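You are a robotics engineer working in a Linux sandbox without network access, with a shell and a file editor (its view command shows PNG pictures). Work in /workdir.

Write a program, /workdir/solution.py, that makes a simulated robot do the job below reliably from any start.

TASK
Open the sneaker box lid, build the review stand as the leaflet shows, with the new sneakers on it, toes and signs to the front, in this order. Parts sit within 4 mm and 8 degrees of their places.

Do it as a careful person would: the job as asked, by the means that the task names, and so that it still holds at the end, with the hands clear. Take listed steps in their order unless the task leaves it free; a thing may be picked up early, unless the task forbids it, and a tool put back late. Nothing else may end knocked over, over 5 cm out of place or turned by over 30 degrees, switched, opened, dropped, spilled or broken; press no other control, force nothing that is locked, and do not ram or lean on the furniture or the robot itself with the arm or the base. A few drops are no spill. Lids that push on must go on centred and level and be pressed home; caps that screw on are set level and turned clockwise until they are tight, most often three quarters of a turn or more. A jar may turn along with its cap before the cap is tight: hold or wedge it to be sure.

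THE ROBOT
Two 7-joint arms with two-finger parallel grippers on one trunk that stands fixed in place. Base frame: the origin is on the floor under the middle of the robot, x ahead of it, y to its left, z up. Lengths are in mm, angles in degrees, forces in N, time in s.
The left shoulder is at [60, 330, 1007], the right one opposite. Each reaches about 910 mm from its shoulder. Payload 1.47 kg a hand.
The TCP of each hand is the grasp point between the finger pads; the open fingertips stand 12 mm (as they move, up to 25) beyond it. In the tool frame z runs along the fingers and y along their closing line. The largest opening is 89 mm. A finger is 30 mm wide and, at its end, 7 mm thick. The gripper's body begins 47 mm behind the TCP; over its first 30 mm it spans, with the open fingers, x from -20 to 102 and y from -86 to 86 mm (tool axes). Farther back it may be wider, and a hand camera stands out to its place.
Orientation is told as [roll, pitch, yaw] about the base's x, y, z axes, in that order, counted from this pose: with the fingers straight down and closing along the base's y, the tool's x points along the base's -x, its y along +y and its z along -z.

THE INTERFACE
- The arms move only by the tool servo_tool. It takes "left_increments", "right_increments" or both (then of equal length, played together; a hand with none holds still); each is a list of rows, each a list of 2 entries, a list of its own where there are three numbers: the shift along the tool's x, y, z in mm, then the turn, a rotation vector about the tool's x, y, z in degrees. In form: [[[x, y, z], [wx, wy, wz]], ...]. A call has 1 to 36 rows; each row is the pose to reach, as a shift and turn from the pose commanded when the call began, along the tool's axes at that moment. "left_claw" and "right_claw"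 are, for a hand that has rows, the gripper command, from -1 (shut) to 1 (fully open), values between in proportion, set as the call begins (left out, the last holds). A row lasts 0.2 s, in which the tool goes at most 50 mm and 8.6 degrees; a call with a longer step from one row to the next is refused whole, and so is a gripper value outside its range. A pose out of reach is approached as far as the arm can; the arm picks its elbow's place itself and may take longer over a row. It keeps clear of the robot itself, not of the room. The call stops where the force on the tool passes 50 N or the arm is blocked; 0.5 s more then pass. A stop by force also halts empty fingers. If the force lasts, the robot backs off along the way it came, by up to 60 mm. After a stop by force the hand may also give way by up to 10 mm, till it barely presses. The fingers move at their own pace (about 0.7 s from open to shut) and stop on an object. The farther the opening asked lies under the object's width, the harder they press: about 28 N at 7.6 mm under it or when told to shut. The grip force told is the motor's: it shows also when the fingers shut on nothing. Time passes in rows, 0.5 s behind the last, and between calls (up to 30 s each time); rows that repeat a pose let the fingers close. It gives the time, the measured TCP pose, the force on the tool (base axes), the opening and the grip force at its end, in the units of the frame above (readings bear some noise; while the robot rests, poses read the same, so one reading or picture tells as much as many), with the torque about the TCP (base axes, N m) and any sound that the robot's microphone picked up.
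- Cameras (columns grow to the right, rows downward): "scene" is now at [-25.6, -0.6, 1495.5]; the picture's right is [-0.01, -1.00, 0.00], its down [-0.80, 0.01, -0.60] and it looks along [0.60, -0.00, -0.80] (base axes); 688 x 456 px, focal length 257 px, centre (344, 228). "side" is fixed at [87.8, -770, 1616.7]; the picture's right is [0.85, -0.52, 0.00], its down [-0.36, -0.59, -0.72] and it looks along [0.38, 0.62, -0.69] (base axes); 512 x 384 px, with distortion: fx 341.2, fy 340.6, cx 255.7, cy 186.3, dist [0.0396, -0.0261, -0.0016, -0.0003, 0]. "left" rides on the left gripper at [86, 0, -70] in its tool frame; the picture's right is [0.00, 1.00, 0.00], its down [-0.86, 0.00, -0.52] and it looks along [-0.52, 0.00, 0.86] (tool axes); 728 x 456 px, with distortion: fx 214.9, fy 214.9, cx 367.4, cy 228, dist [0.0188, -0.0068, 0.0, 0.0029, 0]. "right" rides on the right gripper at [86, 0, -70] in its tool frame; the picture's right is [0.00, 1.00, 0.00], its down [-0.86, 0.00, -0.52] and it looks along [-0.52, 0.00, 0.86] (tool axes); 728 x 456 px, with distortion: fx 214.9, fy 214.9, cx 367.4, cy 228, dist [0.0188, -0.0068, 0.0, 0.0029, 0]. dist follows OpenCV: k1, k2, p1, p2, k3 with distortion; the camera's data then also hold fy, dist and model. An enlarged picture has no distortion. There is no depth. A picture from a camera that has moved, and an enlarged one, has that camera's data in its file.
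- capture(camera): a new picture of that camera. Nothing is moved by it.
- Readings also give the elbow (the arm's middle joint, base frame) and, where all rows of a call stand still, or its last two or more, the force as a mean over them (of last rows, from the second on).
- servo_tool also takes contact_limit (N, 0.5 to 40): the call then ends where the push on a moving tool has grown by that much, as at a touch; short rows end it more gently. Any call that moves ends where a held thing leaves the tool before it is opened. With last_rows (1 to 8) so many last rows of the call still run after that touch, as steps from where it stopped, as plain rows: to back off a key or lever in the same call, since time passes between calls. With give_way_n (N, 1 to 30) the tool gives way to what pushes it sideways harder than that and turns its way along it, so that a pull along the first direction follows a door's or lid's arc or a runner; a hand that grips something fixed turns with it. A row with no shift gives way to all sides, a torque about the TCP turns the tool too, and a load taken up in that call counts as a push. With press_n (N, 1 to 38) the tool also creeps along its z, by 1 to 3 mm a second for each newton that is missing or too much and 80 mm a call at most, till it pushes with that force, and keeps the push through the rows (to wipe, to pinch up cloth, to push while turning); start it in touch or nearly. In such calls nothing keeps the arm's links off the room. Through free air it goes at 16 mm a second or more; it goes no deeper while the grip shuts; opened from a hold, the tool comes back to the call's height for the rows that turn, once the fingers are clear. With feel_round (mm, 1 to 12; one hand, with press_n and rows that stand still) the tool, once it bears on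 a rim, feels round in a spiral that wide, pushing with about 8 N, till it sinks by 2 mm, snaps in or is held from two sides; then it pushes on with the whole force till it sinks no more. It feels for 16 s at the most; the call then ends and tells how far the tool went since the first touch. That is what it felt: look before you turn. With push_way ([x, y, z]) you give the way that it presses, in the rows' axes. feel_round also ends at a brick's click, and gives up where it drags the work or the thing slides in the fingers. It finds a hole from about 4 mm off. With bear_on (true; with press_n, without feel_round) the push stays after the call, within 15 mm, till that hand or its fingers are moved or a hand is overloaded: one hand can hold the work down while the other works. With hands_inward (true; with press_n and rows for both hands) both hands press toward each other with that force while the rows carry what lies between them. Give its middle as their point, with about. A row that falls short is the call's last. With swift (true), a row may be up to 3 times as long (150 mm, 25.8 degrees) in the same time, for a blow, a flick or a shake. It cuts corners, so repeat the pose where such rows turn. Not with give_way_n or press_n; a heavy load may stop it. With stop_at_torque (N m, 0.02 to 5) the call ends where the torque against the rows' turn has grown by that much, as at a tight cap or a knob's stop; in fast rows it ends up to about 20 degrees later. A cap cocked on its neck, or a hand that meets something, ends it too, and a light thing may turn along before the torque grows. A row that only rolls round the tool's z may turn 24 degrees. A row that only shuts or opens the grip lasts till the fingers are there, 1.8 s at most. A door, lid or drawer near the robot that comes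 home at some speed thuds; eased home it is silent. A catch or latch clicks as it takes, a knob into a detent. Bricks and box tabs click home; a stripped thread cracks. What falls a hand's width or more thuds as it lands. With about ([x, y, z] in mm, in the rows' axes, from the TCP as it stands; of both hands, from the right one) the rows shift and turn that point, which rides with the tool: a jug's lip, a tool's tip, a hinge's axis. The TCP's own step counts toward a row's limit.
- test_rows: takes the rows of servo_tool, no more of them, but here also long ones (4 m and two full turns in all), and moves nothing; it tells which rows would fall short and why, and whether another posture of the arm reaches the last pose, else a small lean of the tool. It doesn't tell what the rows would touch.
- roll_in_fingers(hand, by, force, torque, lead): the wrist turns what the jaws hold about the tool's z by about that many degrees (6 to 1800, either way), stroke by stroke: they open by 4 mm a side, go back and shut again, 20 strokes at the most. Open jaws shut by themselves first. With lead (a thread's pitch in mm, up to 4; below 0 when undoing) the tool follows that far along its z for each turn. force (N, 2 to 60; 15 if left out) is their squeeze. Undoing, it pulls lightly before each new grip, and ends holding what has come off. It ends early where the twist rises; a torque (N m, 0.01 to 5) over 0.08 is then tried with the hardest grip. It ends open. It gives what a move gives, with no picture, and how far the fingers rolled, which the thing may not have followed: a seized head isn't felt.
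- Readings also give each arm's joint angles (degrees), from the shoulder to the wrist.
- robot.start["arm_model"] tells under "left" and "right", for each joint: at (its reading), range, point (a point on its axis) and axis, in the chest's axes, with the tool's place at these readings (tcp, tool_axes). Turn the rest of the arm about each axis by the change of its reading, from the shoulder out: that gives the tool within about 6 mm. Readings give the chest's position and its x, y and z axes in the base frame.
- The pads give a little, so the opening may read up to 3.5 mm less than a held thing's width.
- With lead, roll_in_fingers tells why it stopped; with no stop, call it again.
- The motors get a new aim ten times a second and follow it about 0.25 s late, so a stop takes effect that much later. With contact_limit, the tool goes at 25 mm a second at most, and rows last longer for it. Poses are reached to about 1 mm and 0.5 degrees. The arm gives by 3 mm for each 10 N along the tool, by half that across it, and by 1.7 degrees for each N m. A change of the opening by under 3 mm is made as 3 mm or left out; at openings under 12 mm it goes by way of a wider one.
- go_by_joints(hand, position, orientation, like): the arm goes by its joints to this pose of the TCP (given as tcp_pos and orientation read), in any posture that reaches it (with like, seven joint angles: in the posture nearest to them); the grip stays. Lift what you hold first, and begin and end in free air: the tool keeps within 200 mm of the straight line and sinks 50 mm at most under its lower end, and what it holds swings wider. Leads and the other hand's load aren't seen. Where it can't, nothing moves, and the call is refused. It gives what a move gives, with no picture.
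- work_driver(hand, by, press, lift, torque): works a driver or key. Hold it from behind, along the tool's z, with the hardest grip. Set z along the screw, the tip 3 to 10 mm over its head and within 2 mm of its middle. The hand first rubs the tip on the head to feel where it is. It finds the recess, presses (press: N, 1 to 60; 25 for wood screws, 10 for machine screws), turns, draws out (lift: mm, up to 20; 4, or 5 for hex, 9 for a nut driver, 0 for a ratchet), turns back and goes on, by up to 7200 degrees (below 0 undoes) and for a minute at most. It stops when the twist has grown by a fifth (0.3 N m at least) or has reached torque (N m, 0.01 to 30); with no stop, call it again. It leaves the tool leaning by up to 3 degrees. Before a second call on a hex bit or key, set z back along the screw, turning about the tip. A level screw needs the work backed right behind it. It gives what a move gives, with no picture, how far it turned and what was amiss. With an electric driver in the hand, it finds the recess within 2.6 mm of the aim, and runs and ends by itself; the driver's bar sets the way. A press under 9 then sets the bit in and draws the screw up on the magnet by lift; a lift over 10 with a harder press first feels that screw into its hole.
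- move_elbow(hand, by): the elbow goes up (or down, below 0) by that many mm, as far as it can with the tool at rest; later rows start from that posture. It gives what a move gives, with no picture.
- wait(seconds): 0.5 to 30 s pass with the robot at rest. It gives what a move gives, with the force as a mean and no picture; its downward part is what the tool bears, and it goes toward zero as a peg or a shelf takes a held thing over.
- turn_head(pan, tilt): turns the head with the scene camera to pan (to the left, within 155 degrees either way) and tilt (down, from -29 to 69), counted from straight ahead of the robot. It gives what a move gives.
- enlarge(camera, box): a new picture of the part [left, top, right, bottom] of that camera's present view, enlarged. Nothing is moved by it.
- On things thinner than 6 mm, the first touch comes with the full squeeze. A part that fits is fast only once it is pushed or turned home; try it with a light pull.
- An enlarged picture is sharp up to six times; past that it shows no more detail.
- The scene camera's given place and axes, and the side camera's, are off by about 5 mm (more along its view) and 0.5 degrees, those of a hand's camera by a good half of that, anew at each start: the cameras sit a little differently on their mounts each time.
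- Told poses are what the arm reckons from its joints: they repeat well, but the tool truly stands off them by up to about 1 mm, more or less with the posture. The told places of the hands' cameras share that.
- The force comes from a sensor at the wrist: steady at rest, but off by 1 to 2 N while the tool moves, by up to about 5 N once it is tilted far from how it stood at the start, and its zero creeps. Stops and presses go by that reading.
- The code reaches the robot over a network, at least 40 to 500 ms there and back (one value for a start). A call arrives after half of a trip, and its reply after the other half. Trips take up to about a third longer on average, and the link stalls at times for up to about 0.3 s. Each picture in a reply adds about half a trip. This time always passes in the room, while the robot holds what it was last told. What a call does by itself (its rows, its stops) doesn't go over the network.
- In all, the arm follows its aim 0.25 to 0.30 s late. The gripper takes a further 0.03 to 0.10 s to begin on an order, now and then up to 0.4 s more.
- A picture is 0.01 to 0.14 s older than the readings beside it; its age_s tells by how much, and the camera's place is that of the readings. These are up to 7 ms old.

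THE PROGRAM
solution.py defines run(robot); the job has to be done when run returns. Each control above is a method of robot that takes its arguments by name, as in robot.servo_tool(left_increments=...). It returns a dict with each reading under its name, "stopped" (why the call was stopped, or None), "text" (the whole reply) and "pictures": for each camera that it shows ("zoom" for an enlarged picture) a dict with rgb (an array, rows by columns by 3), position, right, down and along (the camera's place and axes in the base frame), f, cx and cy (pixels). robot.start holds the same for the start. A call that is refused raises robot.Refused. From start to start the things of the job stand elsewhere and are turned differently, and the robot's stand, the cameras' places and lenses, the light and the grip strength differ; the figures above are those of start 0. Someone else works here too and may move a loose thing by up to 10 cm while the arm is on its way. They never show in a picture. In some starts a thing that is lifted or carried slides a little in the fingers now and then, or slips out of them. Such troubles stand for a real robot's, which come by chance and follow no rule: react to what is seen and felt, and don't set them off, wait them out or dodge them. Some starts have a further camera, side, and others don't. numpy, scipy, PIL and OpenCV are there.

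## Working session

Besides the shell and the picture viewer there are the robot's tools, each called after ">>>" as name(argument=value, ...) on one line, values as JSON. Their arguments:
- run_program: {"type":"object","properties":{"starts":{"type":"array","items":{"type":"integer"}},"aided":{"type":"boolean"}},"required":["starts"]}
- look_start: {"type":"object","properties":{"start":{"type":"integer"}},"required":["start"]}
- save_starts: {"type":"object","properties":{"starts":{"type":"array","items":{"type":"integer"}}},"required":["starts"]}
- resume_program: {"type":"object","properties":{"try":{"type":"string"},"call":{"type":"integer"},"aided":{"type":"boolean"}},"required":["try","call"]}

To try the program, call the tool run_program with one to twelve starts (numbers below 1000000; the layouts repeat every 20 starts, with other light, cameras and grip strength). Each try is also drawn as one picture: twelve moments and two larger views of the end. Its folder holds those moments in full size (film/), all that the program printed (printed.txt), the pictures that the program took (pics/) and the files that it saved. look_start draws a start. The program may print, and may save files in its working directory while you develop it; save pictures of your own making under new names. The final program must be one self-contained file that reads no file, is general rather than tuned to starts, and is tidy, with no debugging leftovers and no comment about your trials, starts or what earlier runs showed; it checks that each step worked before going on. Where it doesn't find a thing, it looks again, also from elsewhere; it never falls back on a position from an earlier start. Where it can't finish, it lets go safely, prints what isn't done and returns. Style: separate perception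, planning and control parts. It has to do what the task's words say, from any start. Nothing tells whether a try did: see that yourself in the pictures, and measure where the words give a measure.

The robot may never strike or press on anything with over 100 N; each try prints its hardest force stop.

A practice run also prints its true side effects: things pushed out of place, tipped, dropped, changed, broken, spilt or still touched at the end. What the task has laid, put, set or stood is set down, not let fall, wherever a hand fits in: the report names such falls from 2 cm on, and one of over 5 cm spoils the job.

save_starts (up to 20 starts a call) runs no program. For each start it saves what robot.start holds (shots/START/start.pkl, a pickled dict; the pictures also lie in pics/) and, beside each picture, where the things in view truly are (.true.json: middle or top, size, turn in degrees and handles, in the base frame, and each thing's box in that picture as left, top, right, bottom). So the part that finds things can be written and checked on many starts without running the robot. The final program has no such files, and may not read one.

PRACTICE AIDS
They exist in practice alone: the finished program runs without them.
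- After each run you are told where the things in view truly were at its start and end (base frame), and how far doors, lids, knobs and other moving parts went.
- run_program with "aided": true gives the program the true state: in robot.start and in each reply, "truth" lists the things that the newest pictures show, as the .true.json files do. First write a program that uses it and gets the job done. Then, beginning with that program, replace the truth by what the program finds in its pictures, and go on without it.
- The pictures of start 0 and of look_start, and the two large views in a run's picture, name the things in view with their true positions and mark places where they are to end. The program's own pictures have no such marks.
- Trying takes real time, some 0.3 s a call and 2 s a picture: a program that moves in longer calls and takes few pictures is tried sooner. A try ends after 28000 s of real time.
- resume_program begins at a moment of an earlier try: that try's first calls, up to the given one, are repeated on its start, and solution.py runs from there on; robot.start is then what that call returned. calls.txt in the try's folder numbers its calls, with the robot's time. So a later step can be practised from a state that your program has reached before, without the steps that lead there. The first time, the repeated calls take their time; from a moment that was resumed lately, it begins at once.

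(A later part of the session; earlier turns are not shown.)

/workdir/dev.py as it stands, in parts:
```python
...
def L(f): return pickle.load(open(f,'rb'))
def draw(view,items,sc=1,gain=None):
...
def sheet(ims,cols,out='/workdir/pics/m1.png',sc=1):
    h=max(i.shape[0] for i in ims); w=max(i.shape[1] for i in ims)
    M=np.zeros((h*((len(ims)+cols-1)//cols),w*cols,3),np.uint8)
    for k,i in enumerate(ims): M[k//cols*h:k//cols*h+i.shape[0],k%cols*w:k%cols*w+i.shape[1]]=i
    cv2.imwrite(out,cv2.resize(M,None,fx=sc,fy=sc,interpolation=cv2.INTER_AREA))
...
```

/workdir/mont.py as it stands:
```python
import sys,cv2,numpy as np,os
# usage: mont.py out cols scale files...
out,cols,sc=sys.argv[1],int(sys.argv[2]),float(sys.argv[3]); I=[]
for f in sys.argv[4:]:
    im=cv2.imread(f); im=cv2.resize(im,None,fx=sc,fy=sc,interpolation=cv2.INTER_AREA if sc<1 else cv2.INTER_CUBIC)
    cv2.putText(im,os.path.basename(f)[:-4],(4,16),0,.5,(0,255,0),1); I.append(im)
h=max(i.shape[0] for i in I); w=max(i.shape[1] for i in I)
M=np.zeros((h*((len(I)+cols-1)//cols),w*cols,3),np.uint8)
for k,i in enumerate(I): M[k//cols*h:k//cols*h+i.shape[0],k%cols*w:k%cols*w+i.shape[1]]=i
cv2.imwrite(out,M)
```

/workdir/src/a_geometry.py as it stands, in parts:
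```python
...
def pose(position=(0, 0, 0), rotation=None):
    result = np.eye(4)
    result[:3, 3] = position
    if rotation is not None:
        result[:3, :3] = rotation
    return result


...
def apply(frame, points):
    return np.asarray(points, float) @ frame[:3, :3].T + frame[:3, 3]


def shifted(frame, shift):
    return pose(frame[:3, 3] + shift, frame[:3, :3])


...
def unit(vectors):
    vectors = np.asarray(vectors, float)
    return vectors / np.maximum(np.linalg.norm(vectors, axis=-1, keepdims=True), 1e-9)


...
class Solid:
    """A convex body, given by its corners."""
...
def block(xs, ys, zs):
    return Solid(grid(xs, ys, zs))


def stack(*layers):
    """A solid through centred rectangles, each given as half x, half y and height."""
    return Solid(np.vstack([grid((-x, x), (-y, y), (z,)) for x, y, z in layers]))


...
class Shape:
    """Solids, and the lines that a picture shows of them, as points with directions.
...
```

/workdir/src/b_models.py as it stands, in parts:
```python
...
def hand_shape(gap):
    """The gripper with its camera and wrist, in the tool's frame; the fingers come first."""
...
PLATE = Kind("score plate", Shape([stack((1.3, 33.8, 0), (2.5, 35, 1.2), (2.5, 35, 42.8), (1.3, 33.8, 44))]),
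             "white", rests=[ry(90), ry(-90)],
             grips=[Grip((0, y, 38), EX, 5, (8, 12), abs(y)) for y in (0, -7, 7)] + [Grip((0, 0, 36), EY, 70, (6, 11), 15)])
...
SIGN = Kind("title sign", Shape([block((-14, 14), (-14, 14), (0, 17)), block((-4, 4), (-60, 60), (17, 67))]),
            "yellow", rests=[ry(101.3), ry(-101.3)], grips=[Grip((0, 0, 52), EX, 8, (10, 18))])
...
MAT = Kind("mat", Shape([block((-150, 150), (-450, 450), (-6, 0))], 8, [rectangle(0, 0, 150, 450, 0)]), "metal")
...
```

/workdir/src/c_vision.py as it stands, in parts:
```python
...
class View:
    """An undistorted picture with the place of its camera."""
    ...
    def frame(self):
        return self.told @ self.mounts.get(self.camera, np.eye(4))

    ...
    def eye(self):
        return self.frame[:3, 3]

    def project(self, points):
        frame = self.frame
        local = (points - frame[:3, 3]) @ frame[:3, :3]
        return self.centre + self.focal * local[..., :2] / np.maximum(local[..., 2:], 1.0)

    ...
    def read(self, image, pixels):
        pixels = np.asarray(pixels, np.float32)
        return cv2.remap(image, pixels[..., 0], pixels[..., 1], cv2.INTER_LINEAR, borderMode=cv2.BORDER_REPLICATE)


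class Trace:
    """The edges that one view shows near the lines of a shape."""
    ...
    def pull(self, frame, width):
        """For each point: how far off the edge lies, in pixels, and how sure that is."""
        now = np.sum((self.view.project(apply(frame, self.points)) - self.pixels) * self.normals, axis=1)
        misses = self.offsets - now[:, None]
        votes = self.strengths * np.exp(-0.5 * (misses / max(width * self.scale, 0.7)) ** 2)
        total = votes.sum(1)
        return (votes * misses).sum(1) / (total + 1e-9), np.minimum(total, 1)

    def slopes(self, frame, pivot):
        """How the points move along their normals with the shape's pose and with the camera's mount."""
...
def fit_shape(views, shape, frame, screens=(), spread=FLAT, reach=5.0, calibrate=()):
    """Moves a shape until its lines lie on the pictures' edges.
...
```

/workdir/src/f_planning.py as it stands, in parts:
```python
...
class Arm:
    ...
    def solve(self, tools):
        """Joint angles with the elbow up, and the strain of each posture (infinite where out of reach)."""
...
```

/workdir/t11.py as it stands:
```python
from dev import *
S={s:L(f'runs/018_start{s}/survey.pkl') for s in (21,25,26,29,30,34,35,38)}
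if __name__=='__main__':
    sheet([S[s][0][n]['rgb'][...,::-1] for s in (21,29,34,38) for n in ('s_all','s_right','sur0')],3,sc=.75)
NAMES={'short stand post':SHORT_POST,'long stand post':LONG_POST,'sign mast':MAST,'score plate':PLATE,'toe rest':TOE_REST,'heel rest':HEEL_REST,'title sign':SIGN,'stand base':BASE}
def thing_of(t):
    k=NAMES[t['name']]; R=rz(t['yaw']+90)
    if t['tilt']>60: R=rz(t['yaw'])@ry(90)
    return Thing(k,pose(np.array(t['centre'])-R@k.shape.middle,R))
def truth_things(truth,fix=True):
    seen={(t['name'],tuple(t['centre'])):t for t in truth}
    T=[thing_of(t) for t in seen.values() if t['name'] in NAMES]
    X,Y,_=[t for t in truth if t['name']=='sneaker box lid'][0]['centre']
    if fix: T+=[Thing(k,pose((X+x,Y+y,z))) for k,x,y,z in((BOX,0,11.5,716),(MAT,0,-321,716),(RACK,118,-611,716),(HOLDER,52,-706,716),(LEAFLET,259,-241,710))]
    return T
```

```bash
cd /workdir && python3 - <<'E'
from dev import *
# text regions: rectify sign and plate faces from a scene zoom
import t11
from t11 import S,truth_things
ims=[]
for s in (21,29,34):
    T=truth_things(S[s][1]); v=View(S[s][0]['s_right'],'scene',{})
    for k,hw,z0,z1,x in((PLATE,35,0,44,-2.5),(SIGN,60,17,67,-4)):
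        t=[t for t in T if t.kind is k][0]; f=fit_shape([v],k.shape,t.frame,[(o.kind.shape,o.frame) for o in T if o is not t and o.kind is not MAT],spread=(30,30,1e-3,1e-3,1e-3,.5),reach=8).frame
        zz,yy=np.meshgrid(np.arange(z1,z0,-.25),np.arange(hw,-hw,-.25),indexing='ij')
        im=v.read(v.rgb,v.project(apply(f,np.stack([0*zz+x,yy,zz],-1))))[...,::-1].copy()
        for z in range(z0,z1,10): cv2.putText(im,str(z),(0,int((z1-z)*4)),0,.4,(255,0,0))
        ims.append(im)
sheet(ims,2)
E
```

```text
(no output)
```

View /workdir/pics/m1.png

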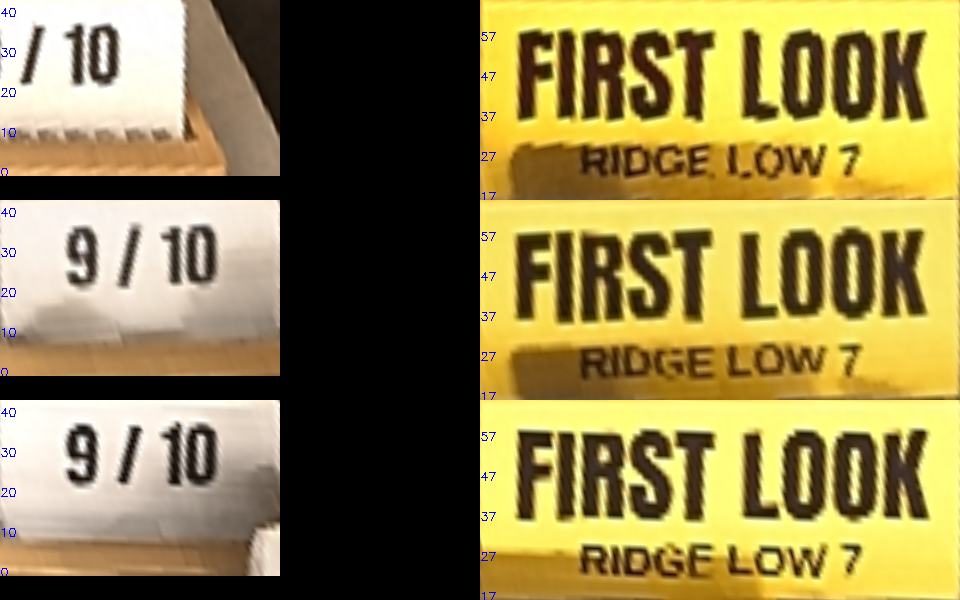

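```bash
cd /workdir && python3 mont.py pics/m1.png 2 1 runs/015_start2/g0.png runs/015_start2/l0_60.png runs/015_start2/l1_60.png runs/015_start2/film/$(ls runs/015_start2/film | sed -n 6p); ls runs/015_start2/film
```

```text
00_81s.png
01_89s.png
02_99s.png
03_104s.png
04_110s.png
05_117s.png
06_117s.png
07_131s.png
08_139s.png
09_147s.png
10_159s.png
11_167s.png
```

View /workdir/pics/m1.png

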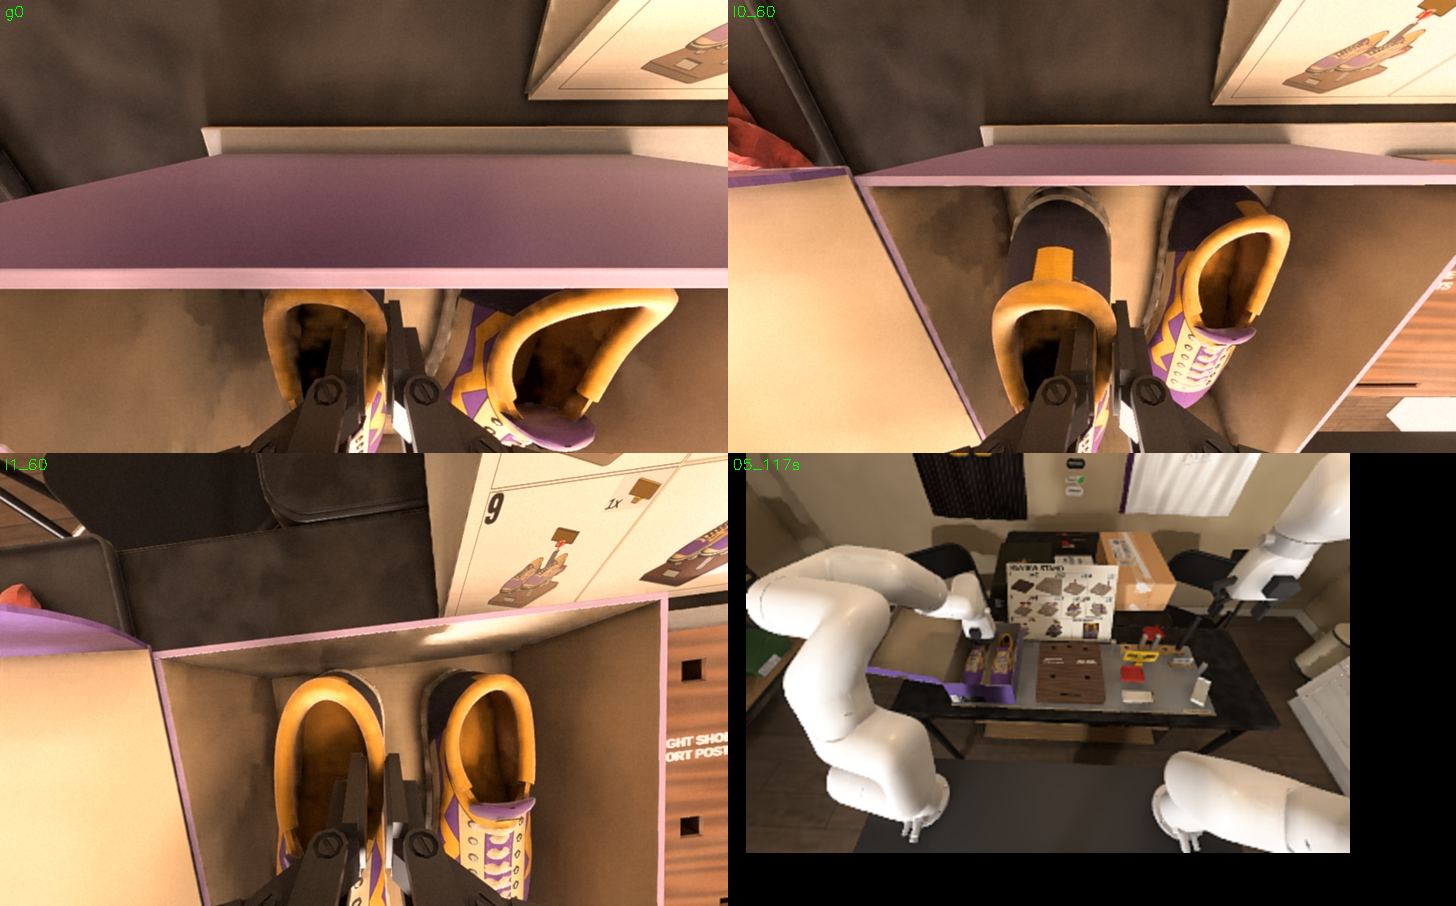

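```bash
cd /workdir && cat > t13.py <<'E'
from dev import *
m={'left':L('pics/M2l.pkl')}; m=m['left'] if isinstance(m['left'],dict) else m
P=[L(f'runs/012_start2/shoe{i}.pkl') for i in range(7)]; V=[View(p,'left',m) for p in P]
if __name__=='__main__':
  print(m); print([[(q['centre'],q['yaw'],q['size']) for q in p['extra'][2] if 'trail' in q['name']] for p in P[:2]])
  for v in V: print(v.eye,v.frame[:3,2])
  sheet([cv2.resize(V[i].rgb[...,::-1],None,fx=1.1,fy=1.1) for i in (1,3,6,2)],2)
E
python3 t13.py
```

```text
{'left': array([[ 1.  , -0.  , -0.  ,  0.68],
       [ 0.  ,  1.  ,  0.01, -0.66],
       [ 0.  , -0.01,  1.  ,  1.05],
       [ 0.  ,  0.  ,  0.  ,  1.  ]])}
[[([495.0, 287.0, 763.0], 180.0, [248.0, 87.0, 89.0]), ([495.0, 185.0, 763.0], 180.0, [248.0, 87.0, 89.0])], [([495.0, 287.0, 763.0], 180.0, [248.0, 87.0, 89.0]), ([495.0, 185.0, 763.0], 180.0, [248.0, 87.0, 89.0])]]
[ 496.75  286.92 1038.85] [-0.01 -0.   -1.  ]
[ 497.65  184.32 1038.65] [-0.01  0.   -1.  ]
[ 494.32  141.67 1020.98] [ 0.    0.37 -0.93]
[ 496.07  309.04 1027.31] [-0.   -0.28 -0.96]
[ 655.83  235.12 1001.36] [-0.52  0.   -0.85]
[ 371.16  236.12 1028.96] [ 0.45  0.01 -0.89]
[ 520.12  347.77 1035.51] [ 0.   -0.4  -0.92]
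```

View /workdir/pics/m1.png

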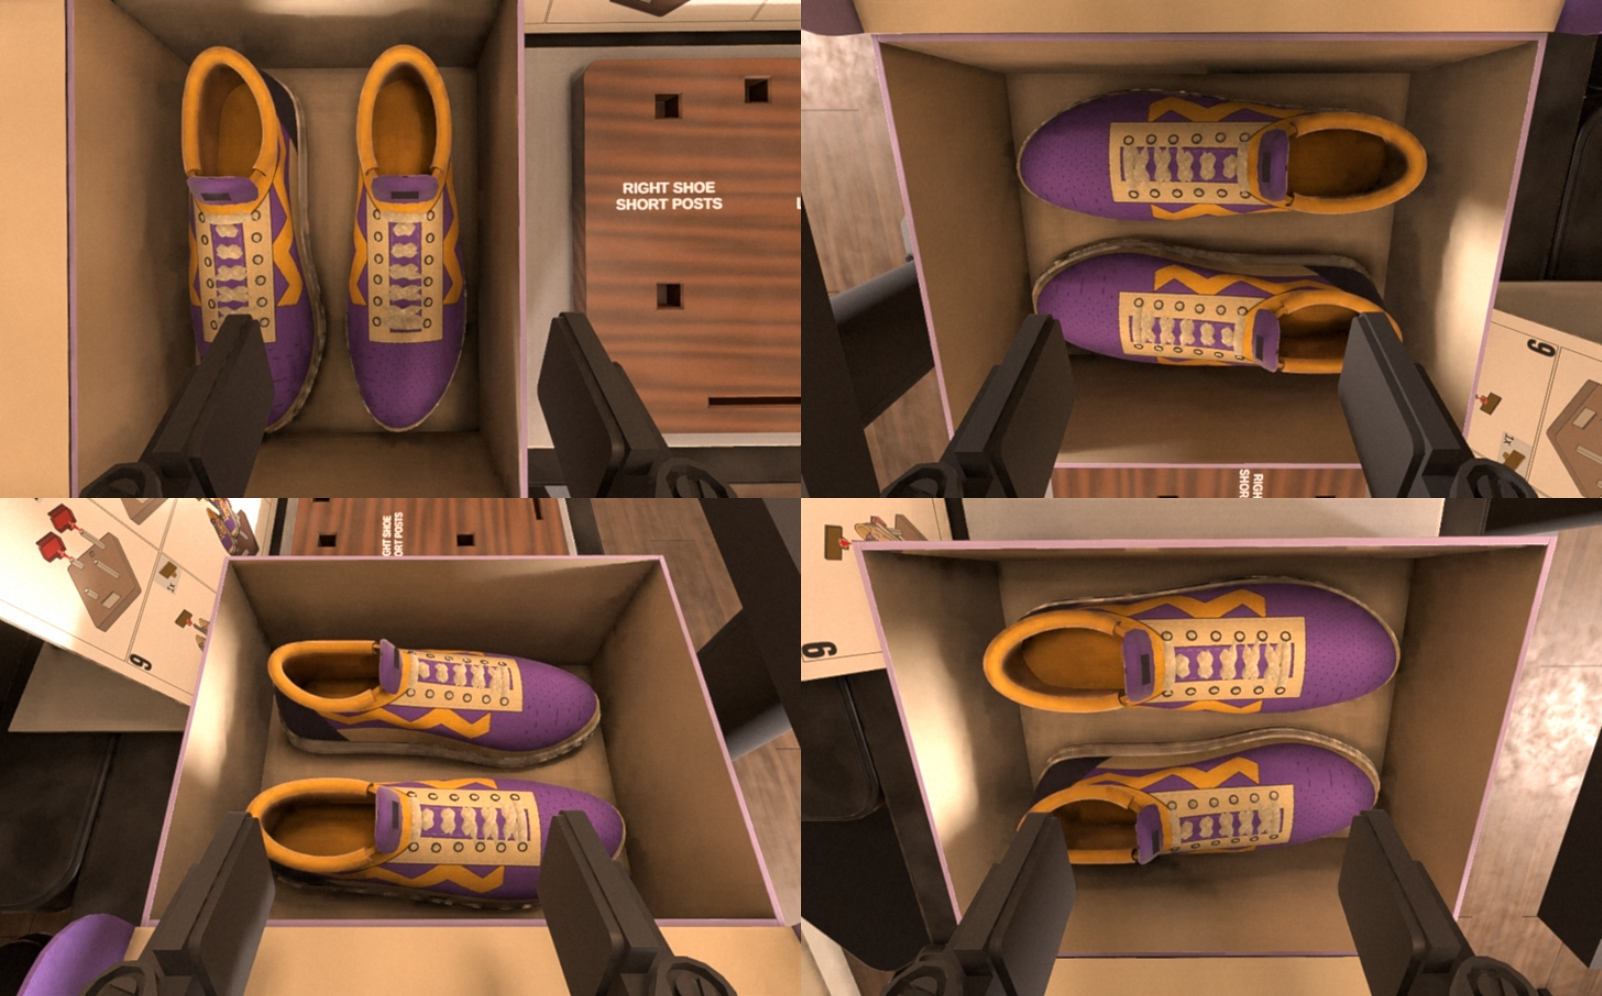

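```bash
cd /workdir && cat > t14.py <<'E'
from t13 import *
from scipy.spatial import cKDTree
half={'panel':[(-55.3,0,64),(-55.3,11,62),(-55.3,22.5,57),(-30,22.5,59),(0,22.5,63),(24,22.5,66.5)],
 'outer':[(112,0,82),(110,8,81),(103,16,78),(92,22.5,74),(80,26,70),(68,27.5,67),(56,27,66),(47,25.5,66)],
 'inner':[(104,0,81),(101,6,80),(95,11.5,77),(88,15.5,74),(79,18,70),(68,19.5,67),(56,19,66),(47,17.5,66)],
 'toe':[(-122,0,28),(-120,9,27),(-113,19,26),(-100,28,24),(-85,35,22),(-65,39.5,21),(-45,40.5,21),(-25,38.5,21)],
 'tongue':[(40,0,89),(40,10,88.5),(39,17,86)]}
half={k:np.array(v,float) for k,v in half.items()}
def mirrored(h): return np.vstack([h[:0:-1]*[1,-1,1],h])
def solid(h): return Solid(np.vstack([h,np.array(h)*[1,-1,1]]))
def build(half):
    body=[solid([(-124,5,8),(-124,5,26),(-100,28,0),(-100,28,26),(-95,10,48),(-50,42,0),(-50,41,24),(-55,22,56),(-55,5,63),(-20,39,0),(-20,38,24),(0,22,62),(0,5,73),(26,22,66),(26,5,78),(26,34,0),(26,34,24)])]
    body+=[solid([(26,34,0),(26,34,24),(26,22,62),(80,31,0),(80,31,24),(70,25,62),(112,20,0),(112,20,24),(124,5,0),(124,5,24),(109,5,72)]),solid([(28,17,66),(40,17,66),(37,16,85),(39,16,85)])]
    sh=Shape(body,lines=[],sunk=2.0); W=[];PP=[];WW=[]; n=sum(len(h) for h in half.values()); o=0
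    for k,h in half.items():
        for sgn in (1,-1):
            for i in range(len(h)-1):
                c=CN.setdefault((k,i),max(1,round(np.linalg.norm(h[i+1]-h[i])/3)))
                for t in (np.arange(c)+.5)/c:
                    w=np.zeros((3,n,3)); w[[0,1,2],o+i,[0,1,2]]=(1-t)*np.array([1,sgn*(i>0),1]); w[[0,1,2],o+i+1,[0,1,2]]=t*np.array([1,sgn,1])
                    W.append(w.reshape(3,-1)); WW.append(unit((h[i+1]-h[i])*[1,sgn,1]))
        o+=len(h)
    W=np.array(W); sh.points=W@np.vstack(list(half.values())).ravel(); sh.ways=np.array(WW); return sh,W
CN={}
F=[pose((495,287,719)),pose((495,185,719))]
walls=Shape([block((-138,138),(y,y+2),(0,119)) for y in(-108,106)]+[block((x,x+2),(-108,108),(0,119)) for x in(-138,136)],lines=[]); BX=pose((495,235,716))
for v,p in zip(V,P): v.own=[(Shape(hand_shape(88).solids[:5],lines=[]),p['extra'][0])]
x0=np.vstack(list(half.values())).ravel().copy(); x=x0.copy(); off=np.zeros((len(V),3))
for w in (3,2,1.5,1,.8,.7):
  for it in range(3):
    sh,W=build(half); n=len(x); N=n+3*len(V); A=np.eye(N); A[:n,:n]*=1/4**2; A[n:,n:]*=1/.25**2; b=np.r_[-(x-x0)/4**2,-off.ravel()/.25**2]; sup=[]
    for vi,v in enumerate(V):
        for j,f in enumerate(F):
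            f=shifted(f,off[vi]); t=Trace(v,sh,f,[(walls,BX),(sh,F[1-j])],2*w); idx=cKDTree(sh.points).query(t.points)[1]
            mm,wt=t.pull(f,w*.6); bp,_=t.slopes(f,f[:3,3]); J=np.zeros((len(mm),N)); J[:,:n]=np.einsum('ij,ijk->ik',bp[:,:3],W[idx]); J[:,n+3*vi:n+3*vi+3]=bp[:,:3]
            w2=wt/(.5*t.scale+.3)**2; A+=J.T@(J*w2[:,None]); b+=J.T@(w2*mm); sup.append(wt.mean())
    s=np.linalg.solve(A,b); x+=s[:n]; off+=s[n:].reshape(-1,3); o=0
    for k in half: half[k]=x.reshape(-1,3)[o:o+len(half[k])].copy(); o+=len(half[k])
print(np.round(sup,2),off)
for k,h in half.items(): print(k,[tuple(float(a) for a in r) for r in h.round(1)])
sheet([draw(V[i],[(sh,f) for f in F],1.1) for i in (1,3,4,5)],2)
E
python3 t14.py
```

```text
[0.69 0.71 0.75 0.75 0.56 0.67 0.67 0.65 0.63 0.65 0.67 0.72 0.63 0.56] [[ 0.15 -0.2  -0.01]
 [-0.04 -0.54 -0.11]
 [-0.28 -0.13 -0.11]
 [ 0.03 -0.04 -0.03]
 [-0.04 -0.66 -0.17]
 [-0.21  0.58 -0.01]
 [ 0.53  0.31  0.46]]
panel [(-54.1, 0.0, 63.5), (-54.0, 11.6, 62.2), (-54.1, 22.3, 56.3), (-30.1, 22.3, 58.0), (1.4, 22.2, 61.7), (24.2, 22.6, 65.2)]
outer [(113.7, 0.0, 84.2), (112.3, 9.6, 81.1), (105.8, 17.8, 76.8), (95.0, 24.1, 71.6), (81.8, 27.7, 67.9), (67.0, 28.2, 67.8), (56.0, 26.6, 69.9), (47.9, 25.0, 64.6)]
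inner [(105.6, 0.0, 79.9), (103.7, 6.2, 77.5), (97.7, 11.8, 73.5), (89.0, 16.3, 69.8), (78.4, 18.5, 67.0), (65.1, 18.8, 66.9), (50.8, 15.8, 70.1), (46.7, 16.6, 66.2)]
toe [(-120.8, 0.0, 30.8), (-119.8, 1.9, 32.5), (-115.4, 16.6, 18.5), (-95.7, 29.6, 32.9), (-80.7, 35.9, 25.4), (-60.5, 39.7, 28.7), (-38.2, 41.1, 16.8), (-26.2, 39.5, 23.5)]
tongue [(41.0, 0.0, 91.3), (41.8, 11.9, 88.8), (41.1, 16.1, 84.7)]
```

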